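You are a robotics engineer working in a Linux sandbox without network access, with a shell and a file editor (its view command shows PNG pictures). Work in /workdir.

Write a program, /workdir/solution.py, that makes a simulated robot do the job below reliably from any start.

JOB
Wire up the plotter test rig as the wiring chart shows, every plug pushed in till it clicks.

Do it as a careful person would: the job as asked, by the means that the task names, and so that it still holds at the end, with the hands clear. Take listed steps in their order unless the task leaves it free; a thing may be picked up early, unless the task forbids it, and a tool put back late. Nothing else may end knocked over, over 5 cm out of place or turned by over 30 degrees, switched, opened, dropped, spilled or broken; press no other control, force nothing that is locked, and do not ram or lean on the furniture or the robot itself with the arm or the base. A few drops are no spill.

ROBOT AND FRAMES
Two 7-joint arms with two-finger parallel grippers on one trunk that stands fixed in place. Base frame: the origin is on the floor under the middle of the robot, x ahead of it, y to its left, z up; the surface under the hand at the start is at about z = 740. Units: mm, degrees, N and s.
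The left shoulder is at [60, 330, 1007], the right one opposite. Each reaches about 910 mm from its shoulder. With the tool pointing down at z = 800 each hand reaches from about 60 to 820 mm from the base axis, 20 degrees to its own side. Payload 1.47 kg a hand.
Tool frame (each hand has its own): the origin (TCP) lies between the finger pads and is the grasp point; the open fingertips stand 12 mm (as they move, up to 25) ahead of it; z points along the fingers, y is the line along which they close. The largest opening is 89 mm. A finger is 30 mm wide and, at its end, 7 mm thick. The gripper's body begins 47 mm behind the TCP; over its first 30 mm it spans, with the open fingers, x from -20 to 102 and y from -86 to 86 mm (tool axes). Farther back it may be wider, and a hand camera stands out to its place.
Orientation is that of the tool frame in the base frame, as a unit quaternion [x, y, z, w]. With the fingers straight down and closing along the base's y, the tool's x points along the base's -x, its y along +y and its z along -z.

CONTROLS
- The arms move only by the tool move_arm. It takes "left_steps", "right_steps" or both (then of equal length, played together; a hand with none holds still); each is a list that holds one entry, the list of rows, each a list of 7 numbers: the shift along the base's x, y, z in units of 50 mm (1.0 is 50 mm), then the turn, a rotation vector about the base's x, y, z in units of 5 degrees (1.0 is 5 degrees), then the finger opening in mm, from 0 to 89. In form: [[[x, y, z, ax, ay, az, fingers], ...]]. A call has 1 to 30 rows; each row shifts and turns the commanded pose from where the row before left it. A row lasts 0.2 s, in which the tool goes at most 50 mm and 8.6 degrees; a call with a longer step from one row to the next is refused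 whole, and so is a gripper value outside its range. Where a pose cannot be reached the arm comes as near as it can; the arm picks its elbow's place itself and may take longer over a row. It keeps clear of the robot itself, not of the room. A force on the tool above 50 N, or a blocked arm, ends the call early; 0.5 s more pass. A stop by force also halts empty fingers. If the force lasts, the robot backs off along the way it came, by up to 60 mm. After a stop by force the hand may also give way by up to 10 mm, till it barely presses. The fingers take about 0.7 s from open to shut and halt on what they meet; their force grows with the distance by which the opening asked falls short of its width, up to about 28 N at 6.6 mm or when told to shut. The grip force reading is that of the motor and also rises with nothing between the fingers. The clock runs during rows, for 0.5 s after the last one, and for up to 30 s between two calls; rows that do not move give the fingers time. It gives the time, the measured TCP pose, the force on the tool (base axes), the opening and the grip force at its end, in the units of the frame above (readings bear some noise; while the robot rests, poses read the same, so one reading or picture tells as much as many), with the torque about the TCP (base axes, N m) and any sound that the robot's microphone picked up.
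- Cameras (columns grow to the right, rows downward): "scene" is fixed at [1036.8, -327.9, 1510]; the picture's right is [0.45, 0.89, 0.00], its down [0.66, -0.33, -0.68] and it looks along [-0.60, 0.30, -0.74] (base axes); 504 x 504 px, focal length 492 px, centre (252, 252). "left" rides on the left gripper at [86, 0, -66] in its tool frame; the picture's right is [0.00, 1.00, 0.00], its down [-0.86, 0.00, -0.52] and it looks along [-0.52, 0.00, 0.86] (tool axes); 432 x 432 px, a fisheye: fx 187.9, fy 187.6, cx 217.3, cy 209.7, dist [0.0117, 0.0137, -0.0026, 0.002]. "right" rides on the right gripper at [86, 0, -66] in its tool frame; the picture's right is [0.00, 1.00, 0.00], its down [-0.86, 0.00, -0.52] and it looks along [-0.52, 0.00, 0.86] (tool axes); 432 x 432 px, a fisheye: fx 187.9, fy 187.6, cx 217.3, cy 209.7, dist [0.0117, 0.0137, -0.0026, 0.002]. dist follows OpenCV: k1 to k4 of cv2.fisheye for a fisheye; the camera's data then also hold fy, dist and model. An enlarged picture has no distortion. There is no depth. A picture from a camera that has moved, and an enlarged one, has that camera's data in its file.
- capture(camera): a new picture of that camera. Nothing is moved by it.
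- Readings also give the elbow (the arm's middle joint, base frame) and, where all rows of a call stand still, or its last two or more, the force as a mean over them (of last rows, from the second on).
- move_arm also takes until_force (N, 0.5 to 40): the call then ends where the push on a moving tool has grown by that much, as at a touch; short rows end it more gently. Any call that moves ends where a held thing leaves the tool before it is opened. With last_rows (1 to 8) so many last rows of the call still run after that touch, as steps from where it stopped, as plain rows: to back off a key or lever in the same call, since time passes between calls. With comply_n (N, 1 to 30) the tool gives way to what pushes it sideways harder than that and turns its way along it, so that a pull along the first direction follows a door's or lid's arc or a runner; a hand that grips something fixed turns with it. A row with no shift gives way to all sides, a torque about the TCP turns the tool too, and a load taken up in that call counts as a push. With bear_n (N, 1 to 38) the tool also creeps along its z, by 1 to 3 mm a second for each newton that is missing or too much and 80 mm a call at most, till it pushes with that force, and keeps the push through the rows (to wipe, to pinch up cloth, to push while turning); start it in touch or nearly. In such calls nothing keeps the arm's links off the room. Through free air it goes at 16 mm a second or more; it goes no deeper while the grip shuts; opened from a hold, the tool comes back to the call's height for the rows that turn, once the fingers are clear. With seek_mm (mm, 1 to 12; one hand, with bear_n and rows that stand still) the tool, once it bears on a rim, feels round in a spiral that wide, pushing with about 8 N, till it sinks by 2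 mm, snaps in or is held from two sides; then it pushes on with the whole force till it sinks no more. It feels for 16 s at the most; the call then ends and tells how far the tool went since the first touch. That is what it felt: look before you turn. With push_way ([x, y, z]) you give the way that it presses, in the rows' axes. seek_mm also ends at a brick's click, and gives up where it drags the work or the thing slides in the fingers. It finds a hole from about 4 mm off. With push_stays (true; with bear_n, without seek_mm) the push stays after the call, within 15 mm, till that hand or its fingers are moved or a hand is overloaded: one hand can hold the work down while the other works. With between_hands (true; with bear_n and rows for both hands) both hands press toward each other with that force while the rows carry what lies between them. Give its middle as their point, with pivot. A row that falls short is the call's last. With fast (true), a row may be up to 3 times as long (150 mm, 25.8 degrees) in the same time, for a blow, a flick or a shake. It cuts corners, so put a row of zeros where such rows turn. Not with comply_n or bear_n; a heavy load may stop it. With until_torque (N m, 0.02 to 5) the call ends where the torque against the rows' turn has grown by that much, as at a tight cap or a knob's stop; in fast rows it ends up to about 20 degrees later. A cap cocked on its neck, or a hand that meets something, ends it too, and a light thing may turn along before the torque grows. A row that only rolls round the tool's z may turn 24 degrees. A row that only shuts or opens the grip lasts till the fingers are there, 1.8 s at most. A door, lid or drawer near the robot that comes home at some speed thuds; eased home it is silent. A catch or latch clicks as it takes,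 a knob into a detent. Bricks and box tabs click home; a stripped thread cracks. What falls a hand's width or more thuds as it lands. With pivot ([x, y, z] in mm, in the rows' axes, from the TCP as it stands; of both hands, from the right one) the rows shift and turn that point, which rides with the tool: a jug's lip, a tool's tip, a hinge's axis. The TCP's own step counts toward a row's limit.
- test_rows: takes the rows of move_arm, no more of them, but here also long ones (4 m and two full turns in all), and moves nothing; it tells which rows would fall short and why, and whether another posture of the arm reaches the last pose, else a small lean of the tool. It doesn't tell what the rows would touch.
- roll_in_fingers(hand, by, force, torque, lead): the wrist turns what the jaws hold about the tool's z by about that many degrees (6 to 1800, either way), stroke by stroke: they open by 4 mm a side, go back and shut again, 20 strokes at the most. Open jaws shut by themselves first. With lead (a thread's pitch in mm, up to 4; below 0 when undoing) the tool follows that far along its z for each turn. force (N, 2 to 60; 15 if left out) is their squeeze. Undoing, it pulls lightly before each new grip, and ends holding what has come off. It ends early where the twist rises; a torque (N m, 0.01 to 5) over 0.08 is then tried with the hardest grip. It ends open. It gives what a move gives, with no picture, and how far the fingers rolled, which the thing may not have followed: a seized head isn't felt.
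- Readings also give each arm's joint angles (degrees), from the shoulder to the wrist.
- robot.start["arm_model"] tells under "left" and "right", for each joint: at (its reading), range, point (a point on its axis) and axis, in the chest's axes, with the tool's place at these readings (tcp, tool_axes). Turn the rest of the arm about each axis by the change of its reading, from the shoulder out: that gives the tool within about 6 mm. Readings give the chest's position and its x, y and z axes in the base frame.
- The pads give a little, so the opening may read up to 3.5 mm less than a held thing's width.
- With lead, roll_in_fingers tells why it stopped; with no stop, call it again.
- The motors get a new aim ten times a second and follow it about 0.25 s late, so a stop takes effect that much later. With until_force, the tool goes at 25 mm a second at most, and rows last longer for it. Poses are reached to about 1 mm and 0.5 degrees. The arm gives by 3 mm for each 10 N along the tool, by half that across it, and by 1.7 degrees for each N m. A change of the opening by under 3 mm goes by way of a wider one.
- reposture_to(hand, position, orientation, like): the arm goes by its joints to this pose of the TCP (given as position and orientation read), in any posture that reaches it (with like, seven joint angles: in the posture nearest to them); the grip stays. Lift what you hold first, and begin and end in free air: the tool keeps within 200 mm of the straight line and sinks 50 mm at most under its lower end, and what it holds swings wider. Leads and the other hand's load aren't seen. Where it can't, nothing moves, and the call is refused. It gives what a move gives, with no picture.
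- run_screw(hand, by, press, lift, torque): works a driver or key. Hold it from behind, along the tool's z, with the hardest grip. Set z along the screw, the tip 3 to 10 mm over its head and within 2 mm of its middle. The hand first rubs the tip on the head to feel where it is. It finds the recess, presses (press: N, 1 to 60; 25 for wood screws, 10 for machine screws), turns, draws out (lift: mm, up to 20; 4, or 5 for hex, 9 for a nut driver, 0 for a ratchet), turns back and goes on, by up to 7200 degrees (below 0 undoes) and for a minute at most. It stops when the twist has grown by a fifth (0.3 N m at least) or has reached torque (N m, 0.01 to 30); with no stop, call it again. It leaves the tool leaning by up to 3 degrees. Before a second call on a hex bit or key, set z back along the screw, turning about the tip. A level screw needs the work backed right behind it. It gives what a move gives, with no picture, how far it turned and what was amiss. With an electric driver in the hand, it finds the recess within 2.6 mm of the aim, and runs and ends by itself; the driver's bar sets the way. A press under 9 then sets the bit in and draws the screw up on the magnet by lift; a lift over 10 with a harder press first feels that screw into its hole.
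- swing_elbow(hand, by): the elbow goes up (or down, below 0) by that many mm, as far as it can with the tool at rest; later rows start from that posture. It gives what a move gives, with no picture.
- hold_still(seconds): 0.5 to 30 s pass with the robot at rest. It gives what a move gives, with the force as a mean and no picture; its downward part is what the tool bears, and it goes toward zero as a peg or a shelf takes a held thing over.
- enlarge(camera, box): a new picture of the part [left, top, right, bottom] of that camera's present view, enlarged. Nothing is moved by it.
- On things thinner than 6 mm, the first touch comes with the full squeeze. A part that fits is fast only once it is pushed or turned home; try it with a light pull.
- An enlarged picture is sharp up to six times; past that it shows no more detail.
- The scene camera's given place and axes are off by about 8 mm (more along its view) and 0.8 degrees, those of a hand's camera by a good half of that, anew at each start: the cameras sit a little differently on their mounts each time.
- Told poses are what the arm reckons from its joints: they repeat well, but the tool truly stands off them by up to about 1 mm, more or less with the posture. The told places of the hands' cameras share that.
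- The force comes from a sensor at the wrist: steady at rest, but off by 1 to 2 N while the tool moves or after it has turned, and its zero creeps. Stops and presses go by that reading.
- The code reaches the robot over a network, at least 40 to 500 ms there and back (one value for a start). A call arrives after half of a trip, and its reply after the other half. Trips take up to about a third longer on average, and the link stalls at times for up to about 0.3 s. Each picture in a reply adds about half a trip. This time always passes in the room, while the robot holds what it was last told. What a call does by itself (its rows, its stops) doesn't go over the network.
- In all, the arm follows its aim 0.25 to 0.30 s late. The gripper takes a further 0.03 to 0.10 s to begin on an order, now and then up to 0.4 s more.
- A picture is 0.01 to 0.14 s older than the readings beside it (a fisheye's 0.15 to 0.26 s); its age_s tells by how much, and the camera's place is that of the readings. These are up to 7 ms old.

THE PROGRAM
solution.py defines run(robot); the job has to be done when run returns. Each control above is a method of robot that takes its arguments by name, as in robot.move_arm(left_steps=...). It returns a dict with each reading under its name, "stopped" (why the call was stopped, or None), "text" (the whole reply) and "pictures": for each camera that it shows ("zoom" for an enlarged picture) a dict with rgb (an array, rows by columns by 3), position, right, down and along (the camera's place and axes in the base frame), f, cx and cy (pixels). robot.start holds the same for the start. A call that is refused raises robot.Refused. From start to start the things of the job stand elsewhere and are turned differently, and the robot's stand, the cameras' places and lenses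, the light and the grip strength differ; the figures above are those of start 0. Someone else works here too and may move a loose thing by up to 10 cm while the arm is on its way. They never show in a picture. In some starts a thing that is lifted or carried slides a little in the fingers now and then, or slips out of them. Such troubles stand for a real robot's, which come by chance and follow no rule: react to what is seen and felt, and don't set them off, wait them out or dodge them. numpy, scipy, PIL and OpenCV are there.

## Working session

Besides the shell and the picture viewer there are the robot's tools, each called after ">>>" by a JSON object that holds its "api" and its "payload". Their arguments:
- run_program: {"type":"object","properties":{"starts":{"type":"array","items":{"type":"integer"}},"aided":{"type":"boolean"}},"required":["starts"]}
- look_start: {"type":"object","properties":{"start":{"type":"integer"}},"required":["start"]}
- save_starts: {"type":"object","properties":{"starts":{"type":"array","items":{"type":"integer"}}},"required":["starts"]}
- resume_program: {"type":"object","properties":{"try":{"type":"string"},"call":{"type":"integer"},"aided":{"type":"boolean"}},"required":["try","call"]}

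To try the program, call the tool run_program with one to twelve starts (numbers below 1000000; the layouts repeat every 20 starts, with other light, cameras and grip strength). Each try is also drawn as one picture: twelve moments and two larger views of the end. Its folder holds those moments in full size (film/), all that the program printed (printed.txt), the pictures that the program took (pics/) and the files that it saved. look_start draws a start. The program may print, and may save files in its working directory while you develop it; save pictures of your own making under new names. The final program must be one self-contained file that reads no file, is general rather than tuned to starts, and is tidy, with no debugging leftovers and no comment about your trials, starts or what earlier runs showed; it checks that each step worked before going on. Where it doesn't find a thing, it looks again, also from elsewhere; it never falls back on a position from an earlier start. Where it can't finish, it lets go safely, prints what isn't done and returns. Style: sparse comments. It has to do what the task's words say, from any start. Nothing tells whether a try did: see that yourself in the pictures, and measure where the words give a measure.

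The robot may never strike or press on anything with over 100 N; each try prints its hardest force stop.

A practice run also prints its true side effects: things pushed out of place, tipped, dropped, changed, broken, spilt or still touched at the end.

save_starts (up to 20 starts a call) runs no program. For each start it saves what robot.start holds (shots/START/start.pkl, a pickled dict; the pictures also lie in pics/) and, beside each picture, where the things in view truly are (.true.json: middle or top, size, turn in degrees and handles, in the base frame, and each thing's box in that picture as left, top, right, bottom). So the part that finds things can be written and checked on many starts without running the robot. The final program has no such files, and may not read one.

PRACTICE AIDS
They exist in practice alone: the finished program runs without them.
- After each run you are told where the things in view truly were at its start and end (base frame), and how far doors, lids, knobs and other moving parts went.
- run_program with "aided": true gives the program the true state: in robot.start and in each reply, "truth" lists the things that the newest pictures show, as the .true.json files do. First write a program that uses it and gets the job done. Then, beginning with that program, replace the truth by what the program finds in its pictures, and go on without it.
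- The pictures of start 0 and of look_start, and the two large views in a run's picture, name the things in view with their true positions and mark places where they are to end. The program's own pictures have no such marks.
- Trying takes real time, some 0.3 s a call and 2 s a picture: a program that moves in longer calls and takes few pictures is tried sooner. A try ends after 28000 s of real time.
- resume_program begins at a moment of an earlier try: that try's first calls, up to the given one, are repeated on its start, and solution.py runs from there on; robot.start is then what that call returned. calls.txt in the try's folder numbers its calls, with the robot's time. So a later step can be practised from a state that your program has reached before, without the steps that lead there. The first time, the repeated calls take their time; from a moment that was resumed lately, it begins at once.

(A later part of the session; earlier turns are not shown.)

>>> {"api": "run_program", "payload": {"starts": [420,421,422,423,424,425,426,427,428,429]}}

```text
start 420: the program ran to its end; ended at 653 s after 468 calls; force stops 0; side effects: none; picture: runs/058_start420/film.png
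truly, at the start (base frame, mm): yellow lead middle [631.0, -58.0, 743.0]; yellow plug middle [556.0, 48.0, 746.0], turned 20.0 degrees; yellow plug middle [618.0, 71.0, 746.0], turned 20.0 degrees; blue lead middle [438.0, -178.0, 742.0]; blue plug middle [396.0, -56.0, 746.0], turned 5.0 degrees; blue plug middle [462.0, -51.0, 746.0], turned 5.0 degrees; red lead middle [753.0, -175.0, 743.0]; red plug middle [729.0, -47.0, 746.0], turned -4.0 degrees; red plug middle [795.0, -52.0, 746.0], turned -4.0 degrees; green lead middle [424.0, -61.0, 744.0]; green plug middle [431.0, 69.0, 746.0], turned -22.0 degrees; green plug middle [492.0, 44.0, 746.0], turned -22.0 degrees; wiring chart middle [547.0, 295.0, 873.0], turned 1.0 degrees
truly, at the end (base frame, mm): yellow lead middle [449.0, -22.0, 758.0]; yellow plug middle [400.0, 101.0, 778.0], turned 0.0 degrees; yellow plug middle [485.0, 101.0, 778.0], turned 0.0 degrees; blue lead middle [653.0, -9.0, 757.0]; blue plug middle [525.0, 101.0, 778.0], turned 1.0 degrees; blue plug middle [779.0, 101.0, 778.0], turned -2.0 degrees; red lead middle [435.0, -9.0, 758.0]; red plug middle [310.0, 101.0, 778.0], turned 0.0 degrees; red plug middle [565.0, 101.0, 778.0], turned -1.0 degrees; green lead middle [654.0, -21.0, 759.0]; green plug middle [605.0, 101.0, 778.0], turned 0.0 degrees; green plug middle [690.0, 101.0, 778.0], turned 0.0 degrees; wiring chart middle [547.0, 295.0, 873.0], turned 1.0 degrees
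truly, parts that move: hand granulator crank turns from 0 (shut) to 360 (open) degrees: 0 at the start, 0 to 0 on the way, 0 at the end

start 421: the program ran to its end; ended at 514 s after 426 calls; force stops 0; side effects: none; picture: runs/058_start421/film.png
truly, at the start (base frame, mm): yellow lead middle [554.0, -69.0, 743.0]; yellow plug middle [552.0, 61.0, 746.0], turned -13.0 degrees; yellow plug middle [616.0, 46.0, 746.0], turned -13.0 degrees; blue lead middle [292.0, -105.0, 744.0]; blue plug middle [262.0, 21.0, 746.0], turned -1.0 degrees; blue plug middle [327.0, 20.0, 746.0], turned -2.0 degrees; red lead middle [748.0, -53.0, 743.0]; red plug middle [671.0, 51.0, 746.0], turned 22.0 degrees; red plug middle [732.0, 76.0, 746.0], turned 22.0 degrees; green lead middle [369.0, -87.0, 743.0]; green plug middle [393.0, 40.0, 746.0], turned -26.0 degrees; green plug middle [453.0, 12.0, 746.0], turned -26.0 degrees; wiring chart middle [475.0, 295.0, 873.0], turned -1.0 degrees
truly, at the end (base frame, mm): yellow lead middle [447.0, -22.0, 759.0]; yellow plug middle [400.0, 101.0, 779.0], turned 0.0 degrees; yellow plug middle [485.0, 101.0, 778.0], turned 0.0 degrees; blue lead middle [651.0, -9.0, 757.0]; blue plug middle [525.0, 101.0, 778.0], turned 1.0 degrees; blue plug middle [780.0, 101.0, 778.0], turned -1.0 degrees; red lead middle [437.0, -9.0, 759.0]; red plug middle [310.0, 101.0, 779.0], turned 1.0 degrees; red plug middle [565.0, 101.0, 778.0], turned -1.0 degrees; green lead middle [644.0, -22.0, 759.0]; green plug middle [605.0, 101.0, 778.0], turned 0.0 degrees; green plug middle [690.0, 101.0, 778.0], turned -1.0 degrees; wiring chart middle [475.0, 295.0, 873.0], turned -1.0 degrees
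truly, parts that move: hand granulator crank turns from 0 (shut) to 360 (open) degrees: 0 at the start, 0 to 0 on the way, 0 at the end

start 422: the program ran to its end; ended at 619 s after 428 calls; force stops 0; side effects: none; picture: runs/058_start422/film.png
truly, at the start (base frame, mm): yellow lead middle [548.0, -58.0, 743.0]; yellow plug middle [576.0, 69.0, 746.0], turned -26.0 degrees; yellow plug middle [634.0, 38.0, 746.0], turned -26.0 degrees; blue lead middle [357.0, -50.0, 743.0]; blue plug middle [334.0, 77.0, 746.0], turned -4.0 degrees; blue plug middle [399.0, 72.0, 746.0], turned -4.0 degrees; red lead middle [708.0, -98.0, 743.0]; red plug middle [693.0, 31.0, 746.0], turned -8.0 degrees; red plug middle [759.0, 21.0, 746.0], turned -8.0 degrees; green lead middle [507.0, -61.0, 745.0]; green plug middle [458.0, 52.0, 746.0], turned 9.0 degrees; green plug middle [514.0, 72.0, 747.0], turned 9.0 degrees; wiring chart middle [506.0, 297.0, 873.0], turned 0.0 degrees
truly, at the end (base frame, mm): yellow lead middle [449.0, -22.0, 760.0]; yellow plug middle [400.0, 101.0, 778.0], turned 0.0 degrees; yellow plug middle [485.0, 101.0, 779.0], turned 0.0 degrees; blue lead middle [651.0, -9.0, 757.0]; blue plug middle [525.0, 101.0, 778.0], turned 1.0 degrees; blue plug middle [779.0, 101.0, 778.0], turned -2.0 degrees; red lead middle [436.0, -10.0, 759.0]; red plug middle [310.0, 101.0, 778.0], turned 1.0 degrees; red plug middle [564.0, 101.0, 778.0], turned -3.0 degrees; green lead middle [642.0, -22.0, 761.0]; green plug middle [605.0, 101.0, 778.0], turned 0.0 degrees; green plug middle [690.0, 101.0, 778.0], turned -1.0 degrees; wiring chart middle [506.0, 297.0, 873.0], turned 0.0 degrees
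truly, parts that move: hand granulator crank turns from 0 (shut) to 360 (open) degrees: 0 at the start, 0 to 0 on the way, 0 at the end

start 423: the program ran to its end; ended at 693 s after 550 calls; force stops 0; side effects: none; picture: runs/058_start423/film.png
truly, at the start (base frame, mm): yellow lead middle [567.0, -76.0, 743.0]; yellow plug middle [547.0, 52.0, 746.0], turned -6.0 degrees; yellow plug middle [613.0, 45.0, 746.0], turned -6.0 degrees; blue lead middle [353.0, -108.0, 743.0]; blue plug middle [334.0, 20.0, 746.0], turned -6.0 degrees; blue plug middle [399.0, 13.0, 746.0], turned -6.0 degrees; red lead middle [730.0, -55.0, 743.0]; red plug middle [679.0, 64.0, 746.0], turned 9.0 degrees; red plug middle [744.0, 74.0, 746.0], turned 9.0 degrees; green lead middle [456.0, -48.0, 743.0]; green plug middle [404.0, 76.0, 746.0], turned -3.0 degrees; green plug middle [470.0, 72.0, 746.0], turned -3.0 degrees; wiring chart middle [527.0, 292.0, 873.0], turned -1.0 degrees
truly, at the end (base frame, mm): yellow lead middle [449.0, -22.0, 760.0]; yellow plug middle [400.0, 101.0, 779.0], turned 0.0 degrees; yellow plug middle [485.0, 101.0, 778.0], turned 0.0 degrees; blue lead middle [653.0, -9.0, 757.0]; blue plug middle [526.0, 101.0, 778.0], turned 1.0 degrees; blue plug middle [779.0, 101.0, 778.0], turned -3.0 degrees; red lead middle [437.0, -10.0, 759.0]; red plug middle [311.0, 101.0, 778.0], turned 1.0 degrees; red plug middle [564.0, 101.0, 778.0], turned -1.0 degrees; green lead middle [669.0, -19.0, 759.0]; green plug middle [605.0, 101.0, 778.0], turned 0.0 degrees; green plug middle [690.0, 101.0, 779.0], turned -1.0 degrees; wiring chart middle [527.0, 292.0, 873.0], turned -1.0 degrees
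truly, parts that move: hand granulator crank turns from 0 (shut) to 360 (open) degrees: 0 at the start, 0 to 0 on the way, 0 at the end

start 424: the program ran to its end; ended at 624 s after 447 calls; force stops 0; side effects: none; picture: runs/058_start424/film.png
truly, at the start (base frame, mm): yellow lead middle [666.0, -185.0, 744.0]; yellow plug middle [576.0, -94.0, 747.0], turned 28.0 degrees; yellow plug middle [632.0, -59.0, 747.0], turned 30.0 degrees; blue lead middle [286.0, -174.0, 743.0]; blue plug middle [320.0, -49.0, 746.0], turned -30.0 degrees; blue plug middle [377.0, -82.0, 746.0], turned -30.0 degrees; red lead middle [662.0, -160.0, 744.0]; red plug middle [714.0, -41.0, 746.0], turned -39.0 degrees; red plug middle [767.0, -84.0, 746.0], turned -38.0 degrees; green lead middle [402.0, -136.0, 743.0]; green plug middle [437.0, -9.0, 746.0], turned -36.0 degrees; green plug middle [491.0, -48.0, 746.0], turned -36.0 degrees; wiring chart middle [530.0, 245.0, 873.0], turned 1.0 degrees
truly, at the end (base frame, mm): yellow lead middle [443.0, -72.0, 759.0]; yellow plug middle [400.0, 51.0, 778.0], turned 0.0 degrees; yellow plug middle [485.0, 51.0, 778.0], turned 0.0 degrees; blue lead middle [649.0, -59.0, 757.0]; blue plug middle [526.0, 51.0, 779.0], turned 1.0 degrees; blue plug middle [779.0, 51.0, 778.0], turned -5.0 degrees; red lead middle [437.0, -59.0, 759.0]; red plug middle [310.0, 51.0, 779.0], turned 1.0 degrees; red plug middle [565.0, 51.0, 778.0], turned -1.0 degrees; green lead middle [656.0, -72.0, 759.0]; green plug middle [605.0, 51.0, 778.0], turned -1.0 degrees; green plug middle [689.0, 51.0, 778.0], turned -2.0 degrees; wiring chart middle [530.0, 245.0, 873.0], turned 1.0 degrees
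truly, parts that move: hand granulator crank turns from 0 (shut) to 360 (open) degrees: 0 at the start, 0 to 0 on the way, 0 at the end

start 425: the program ran to its end; ended at 641 s after 415 calls; force stops 0; side effects: none; picture: runs/058_start425/film.png
truly, at the start (base frame, mm): yellow lead middle [690.0, -86.0, 743.0]; yellow plug middle [665.0, 41.0, 746.0], turned -4.0 degrees; yellow plug middle [730.0, 37.0, 746.0], turned -4.0 degrees; blue lead middle [291.0, -48.0, 742.0]; blue plug middle [314.0, 80.0, 746.0], turned -25.0 degrees; blue plug middle [374.0, 52.0, 746.0], turned -25.0 degrees; red lead middle [832.0, -87.0, 743.0]; red plug middle [812.0, 41.0, 746.0], turned -6.0 degrees; red plug middle [877.0, 35.0, 746.0], turned -6.0 degrees; green lead middle [465.0, -109.0, 743.0]; green plug middle [485.0, 19.0, 746.0], turned -24.0 degrees; green plug middle [546.0, -7.0, 746.0], turned -24.0 degrees; wiring chart middle [636.0, 289.0, 873.0], turned 1.0 degrees
truly, at the end (base frame, mm): yellow lead middle [499.0, -22.0, 760.0]; yellow plug middle [450.0, 101.0, 779.0], turned 0.0 degrees; yellow plug middle [535.0, 101.0, 778.0], turned 0.0 degrees; blue lead middle [703.0, -9.0, 757.0]; blue plug middle [575.0, 101.0, 778.0], turned 1.0 degrees; blue plug middle [830.0, 101.0, 778.0], turned 0.0 degrees; red lead middle [487.0, -9.0, 759.0]; red plug middle [360.0, 101.0, 779.0], turned 1.0 degrees; red plug middle [615.0, 101.0, 778.0], turned -1.0 degrees; green lead middle [692.0, -22.0, 758.0]; green plug middle [655.0, 101.0, 778.0], turned 0.0 degrees; green plug middle [740.0, 101.0, 778.0], turned -1.0 degrees

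start 426: the program ran to its end; ended at 573 s after 489 calls; force stops 0; side effects: none; picture: runs/058_start426/film.png
truly, at the start (base frame, mm): yellow lead middle [609.0, -113.0, 743.0]; yellow plug middle [605.0, 17.0, 746.0], turned -5.0 degrees; yellow plug middle [661.0, 2.0, 746.0], turned -9.0 degrees; blue lead middle [332.0, -105.0, 744.0]; blue plug middle [351.0, 25.0, 746.0], turned -19.0 degrees; blue plug middle [409.0, -5.0, 746.0], turned -22.0 degrees; red lead middle [723.0, -138.0, 743.0]; red plug middle [757.0, -15.0, 746.0], turned -25.0 degrees; red plug middle [814.0, -44.0, 746.0], turned -34.0 degrees; green lead middle [432.0, -98.0, 744.0]; green plug middle [459.0, 19.0, 746.0], turned -31.0 degrees; green plug middle [523.0, 6.0, 746.0], turned -26.0 degrees; wiring chart middle [559.0, 288.0, 873.0], turned 1.0 degrees
truly, at the end (base frame, mm): yellow lead middle [497.0, -22.0, 759.0]; yellow plug middle [450.0, 101.0, 779.0], turned 0.0 degrees; yellow plug middle [535.0, 101.0, 778.0], turned 0.0 degrees; blue lead middle [701.0, -9.0, 757.0]; blue plug middle [575.0, 101.0, 778.0], turned 1.0 degrees; blue plug middle [829.0, 101.0, 778.0], turned -2.0 degrees; red lead middle [488.0, -9.0, 759.0]; red plug middle [360.0, 101.0, 779.0], turned 1.0 degrees; red plug middle [615.0, 101.0, 778.0], turned -1.0 degrees; green lead middle [695.0, -22.0, 759.0]; green plug middle [655.0, 101.0, 778.0], turned 0.0 degrees; green plug middle [740.0, 101.0, 778.0], turned -1.0 degrees; wiring chart middle [559.0, 288.0, 873.0], turned 1.0 degrees
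Trying again: the plug has slid too far in the fingers.

start 427: the program ran to its end; ended at 562 s after 447 calls; force stops 0; side effects: none; picture: runs/058_start427/film.png
truly, at the start (base frame, mm): yellow lead middle [724.0, -92.0, 743.0]; yellow plug middle [643.0, 9.0, 746.0], turned 24.0 degrees; yellow plug middle [704.0, 36.0, 746.0], turned 24.0 degrees; blue lead middle [427.0, -97.0, 743.0]; blue plug middle [357.0, 12.0, 746.0], turned 18.0 degrees; blue plug middle [420.0, 32.0, 746.0], turned 18.0 degrees; red lead middle [826.0, -36.0, 743.0]; red plug middle [794.0, 89.0, 746.0], turned -1.0 degrees; red plug middle [860.0, 89.0, 746.0], turned -1.0 degrees; green lead middle [535.0, -149.0, 743.0]; green plug middle [507.0, -23.0, 746.0], turned -2.0 degrees; green plug middle [573.0, -25.0, 746.0], turned -2.0 degrees; wiring chart middle [611.0, 296.0, 873.0], turned 0.0 degrees
truly, at the end (base frame, mm): yellow lead middle [499.0, -22.0, 759.0]; yellow plug middle [450.0, 101.0, 779.0], turned 0.0 degrees; yellow plug middle [535.0, 101.0, 778.0], turned 0.0 degrees; blue lead middle [700.0, -9.0, 757.0]; blue plug middle [575.0, 101.0, 778.0], turned 1.0 degrees; blue plug middle [829.0, 101.0, 778.0], turned -3.0 degrees; red lead middle [487.0, -9.0, 759.0]; red plug middle [360.0, 101.0, 779.0], turned 1.0 degrees; red plug middle [615.0, 101.0, 778.0], turned -1.0 degrees; green lead middle [695.0, -22.0, 759.0]; green plug middle [655.0, 101.0, 778.0], turned -1.0 degrees; green plug middle [740.0, 101.0, 778.0], turned -1.0 degrees; wiring chart middle [611.0, 296.0, 873.0], turned 0.0 degrees

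start 428: the program ran to its end; ended at 853 s after 548 calls; force stops 0; side effects: none; picture: runs/058_start428/film.png
truly, at the start (base frame, mm): yellow lead middle [684.0, -98.0, 743.0]; yellow plug middle [656.0, 28.0, 746.0], turned -2.0 degrees; yellow plug middle [722.0, 26.0, 746.0], turned -2.0 degrees; blue lead middle [490.0, -223.0, 739.0]; blue plug middle [453.0, -100.0, 746.0], turned 2.0 degrees; blue plug middle [519.0, -97.0, 746.0], turned 2.0 degrees; red lead middle [771.0, -46.0, 743.0]; red plug middle [753.0, 88.0, 746.0], turned -20.0 degrees; red plug middle [815.0, 65.0, 746.0], turned -20.0 degrees; green lead middle [496.0, -37.0, 746.0]; green plug middle [500.0, 81.0, 746.0], turned -20.0 degrees; green plug middle [562.0, 58.0, 746.0], turned -20.0 degrees; wiring chart middle [613.0, 291.0, 873.0], turned 0.0 degrees
truly, at the end (base frame, mm): yellow lead middle [499.0, -22.0, 761.0]; yellow plug middle [450.0, 101.0, 779.0], turned 0.0 degrees; yellow plug middle [535.0, 101.0, 778.0], turned 0.0 degrees; blue lead middle [706.0, -8.0, 757.0]; blue plug middle [576.0, 101.0, 778.0], turned 1.0 degrees; blue plug middle [830.0, 101.0, 778.0], turned -1.0 degrees; red lead middle [496.0, -8.0, 759.0]; red plug middle [360.0, 101.0, 779.0], turned 0.0 degrees; red plug middle [615.0, 101.0, 778.0], turned -1.0 degrees; green lead middle [698.0, -12.0, 759.0]; green plug middle [655.0, 101.0, 778.0], turned 0.0 degrees; green plug middle [740.0, 101.0, 778.0], turned 0.0 degrees; wiring chart middle [613.0, 291.0, 873.0], turned 0.0 degrees
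Trying again: the plug has rolled in the fingers.

start 429: the program ran to its end; ended at 545 s after 448 calls; force stops 0; side effects: none; picture: runs/058_start429/film.png
truly, at the start (base frame, mm): yellow lead middle [752.0, 11.0, 744.0]; yellow plug middle [654.0, 95.0, 746.0], turned 35.0 degrees; yellow plug middle [708.0, 133.0, 746.0], turned 35.0 degrees; blue lead middle [407.0, -89.0, 742.0]; blue plug middle [376.0, 37.0, 746.0], turned -1.0 degrees; blue plug middle [442.0, 36.0, 746.0], turned -1.0 degrees; red lead middle [773.0, -35.0, 744.0]; red plug middle [799.0, 93.0, 747.0], turned -26.0 degrees; red plug middle [858.0, 62.0, 746.0], turned -27.0 degrees; green lead middle [532.0, -19.0, 743.0]; green plug middle [539.0, 110.0, 746.0], turned -18.0 degrees; green plug middle [602.0, 90.0, 746.0], turned -18.0 degrees; wiring chart middle [593.0, 393.0, 873.0], turned 1.0 degrees
truly, at the end (base frame, mm): yellow lead middle [497.0, 78.0, 758.0]; yellow plug middle [450.0, 201.0, 779.0], turned 0.0 degrees; yellow plug middle [535.0, 201.0, 778.0], turned 0.0 degrees; blue lead middle [702.0, 91.0, 757.0]; blue plug middle [575.0, 201.0, 778.0], turned 1.0 degrees; blue plug middle [829.0, 201.0, 778.0], turned -3.0 degrees; red lead middle [487.0, 91.0, 758.0]; red plug middle [360.0, 201.0, 778.0], turned 1.0 degrees; red plug middle [615.0, 201.0, 778.0], turned -1.0 degrees; green lead middle [689.0, 79.0, 758.0]; green plug middle [655.0, 201.0, 778.0], turned 0.0 degrees; green plug middle [740.0, 201.0, 778.0], turned -1.0 degrees
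```

```bash
cd /workdir && cmp solution.py old/final_057.py && echo same && python3 -c "import ast;ast.parse(open('solution.py').read());print('parses')" && wc -l solution.py && grep -nE "open\(|truth|pickle|imwrite|\.save\(" solution.py | head; ls runs | tail -5
```

```text
same
parses
1510 solution.py
058_start425
058_start426
058_start427
058_start428
058_start429
```

View /workdir/runs/058_start429/film.png

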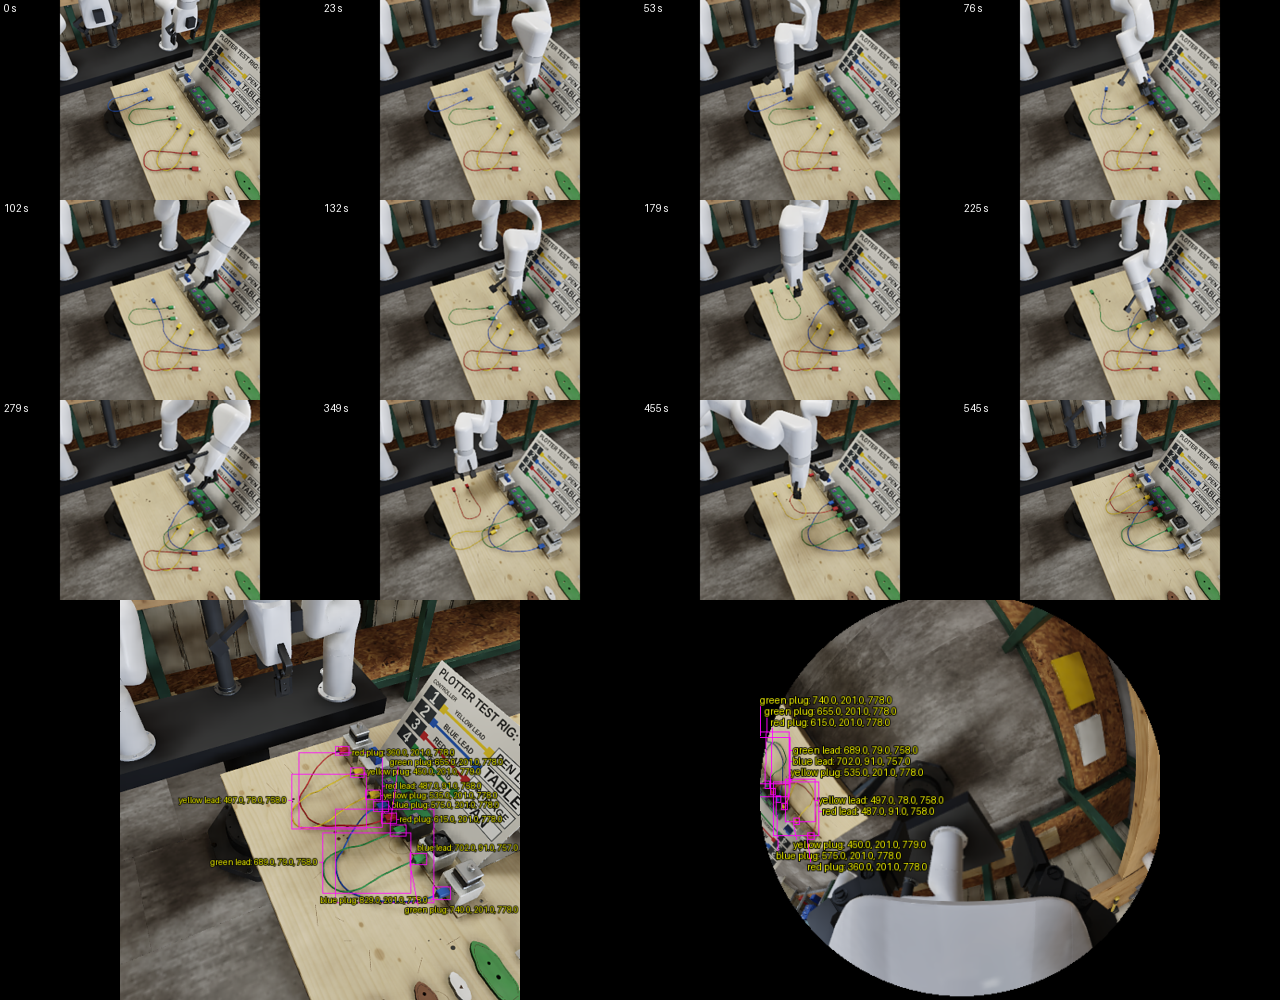

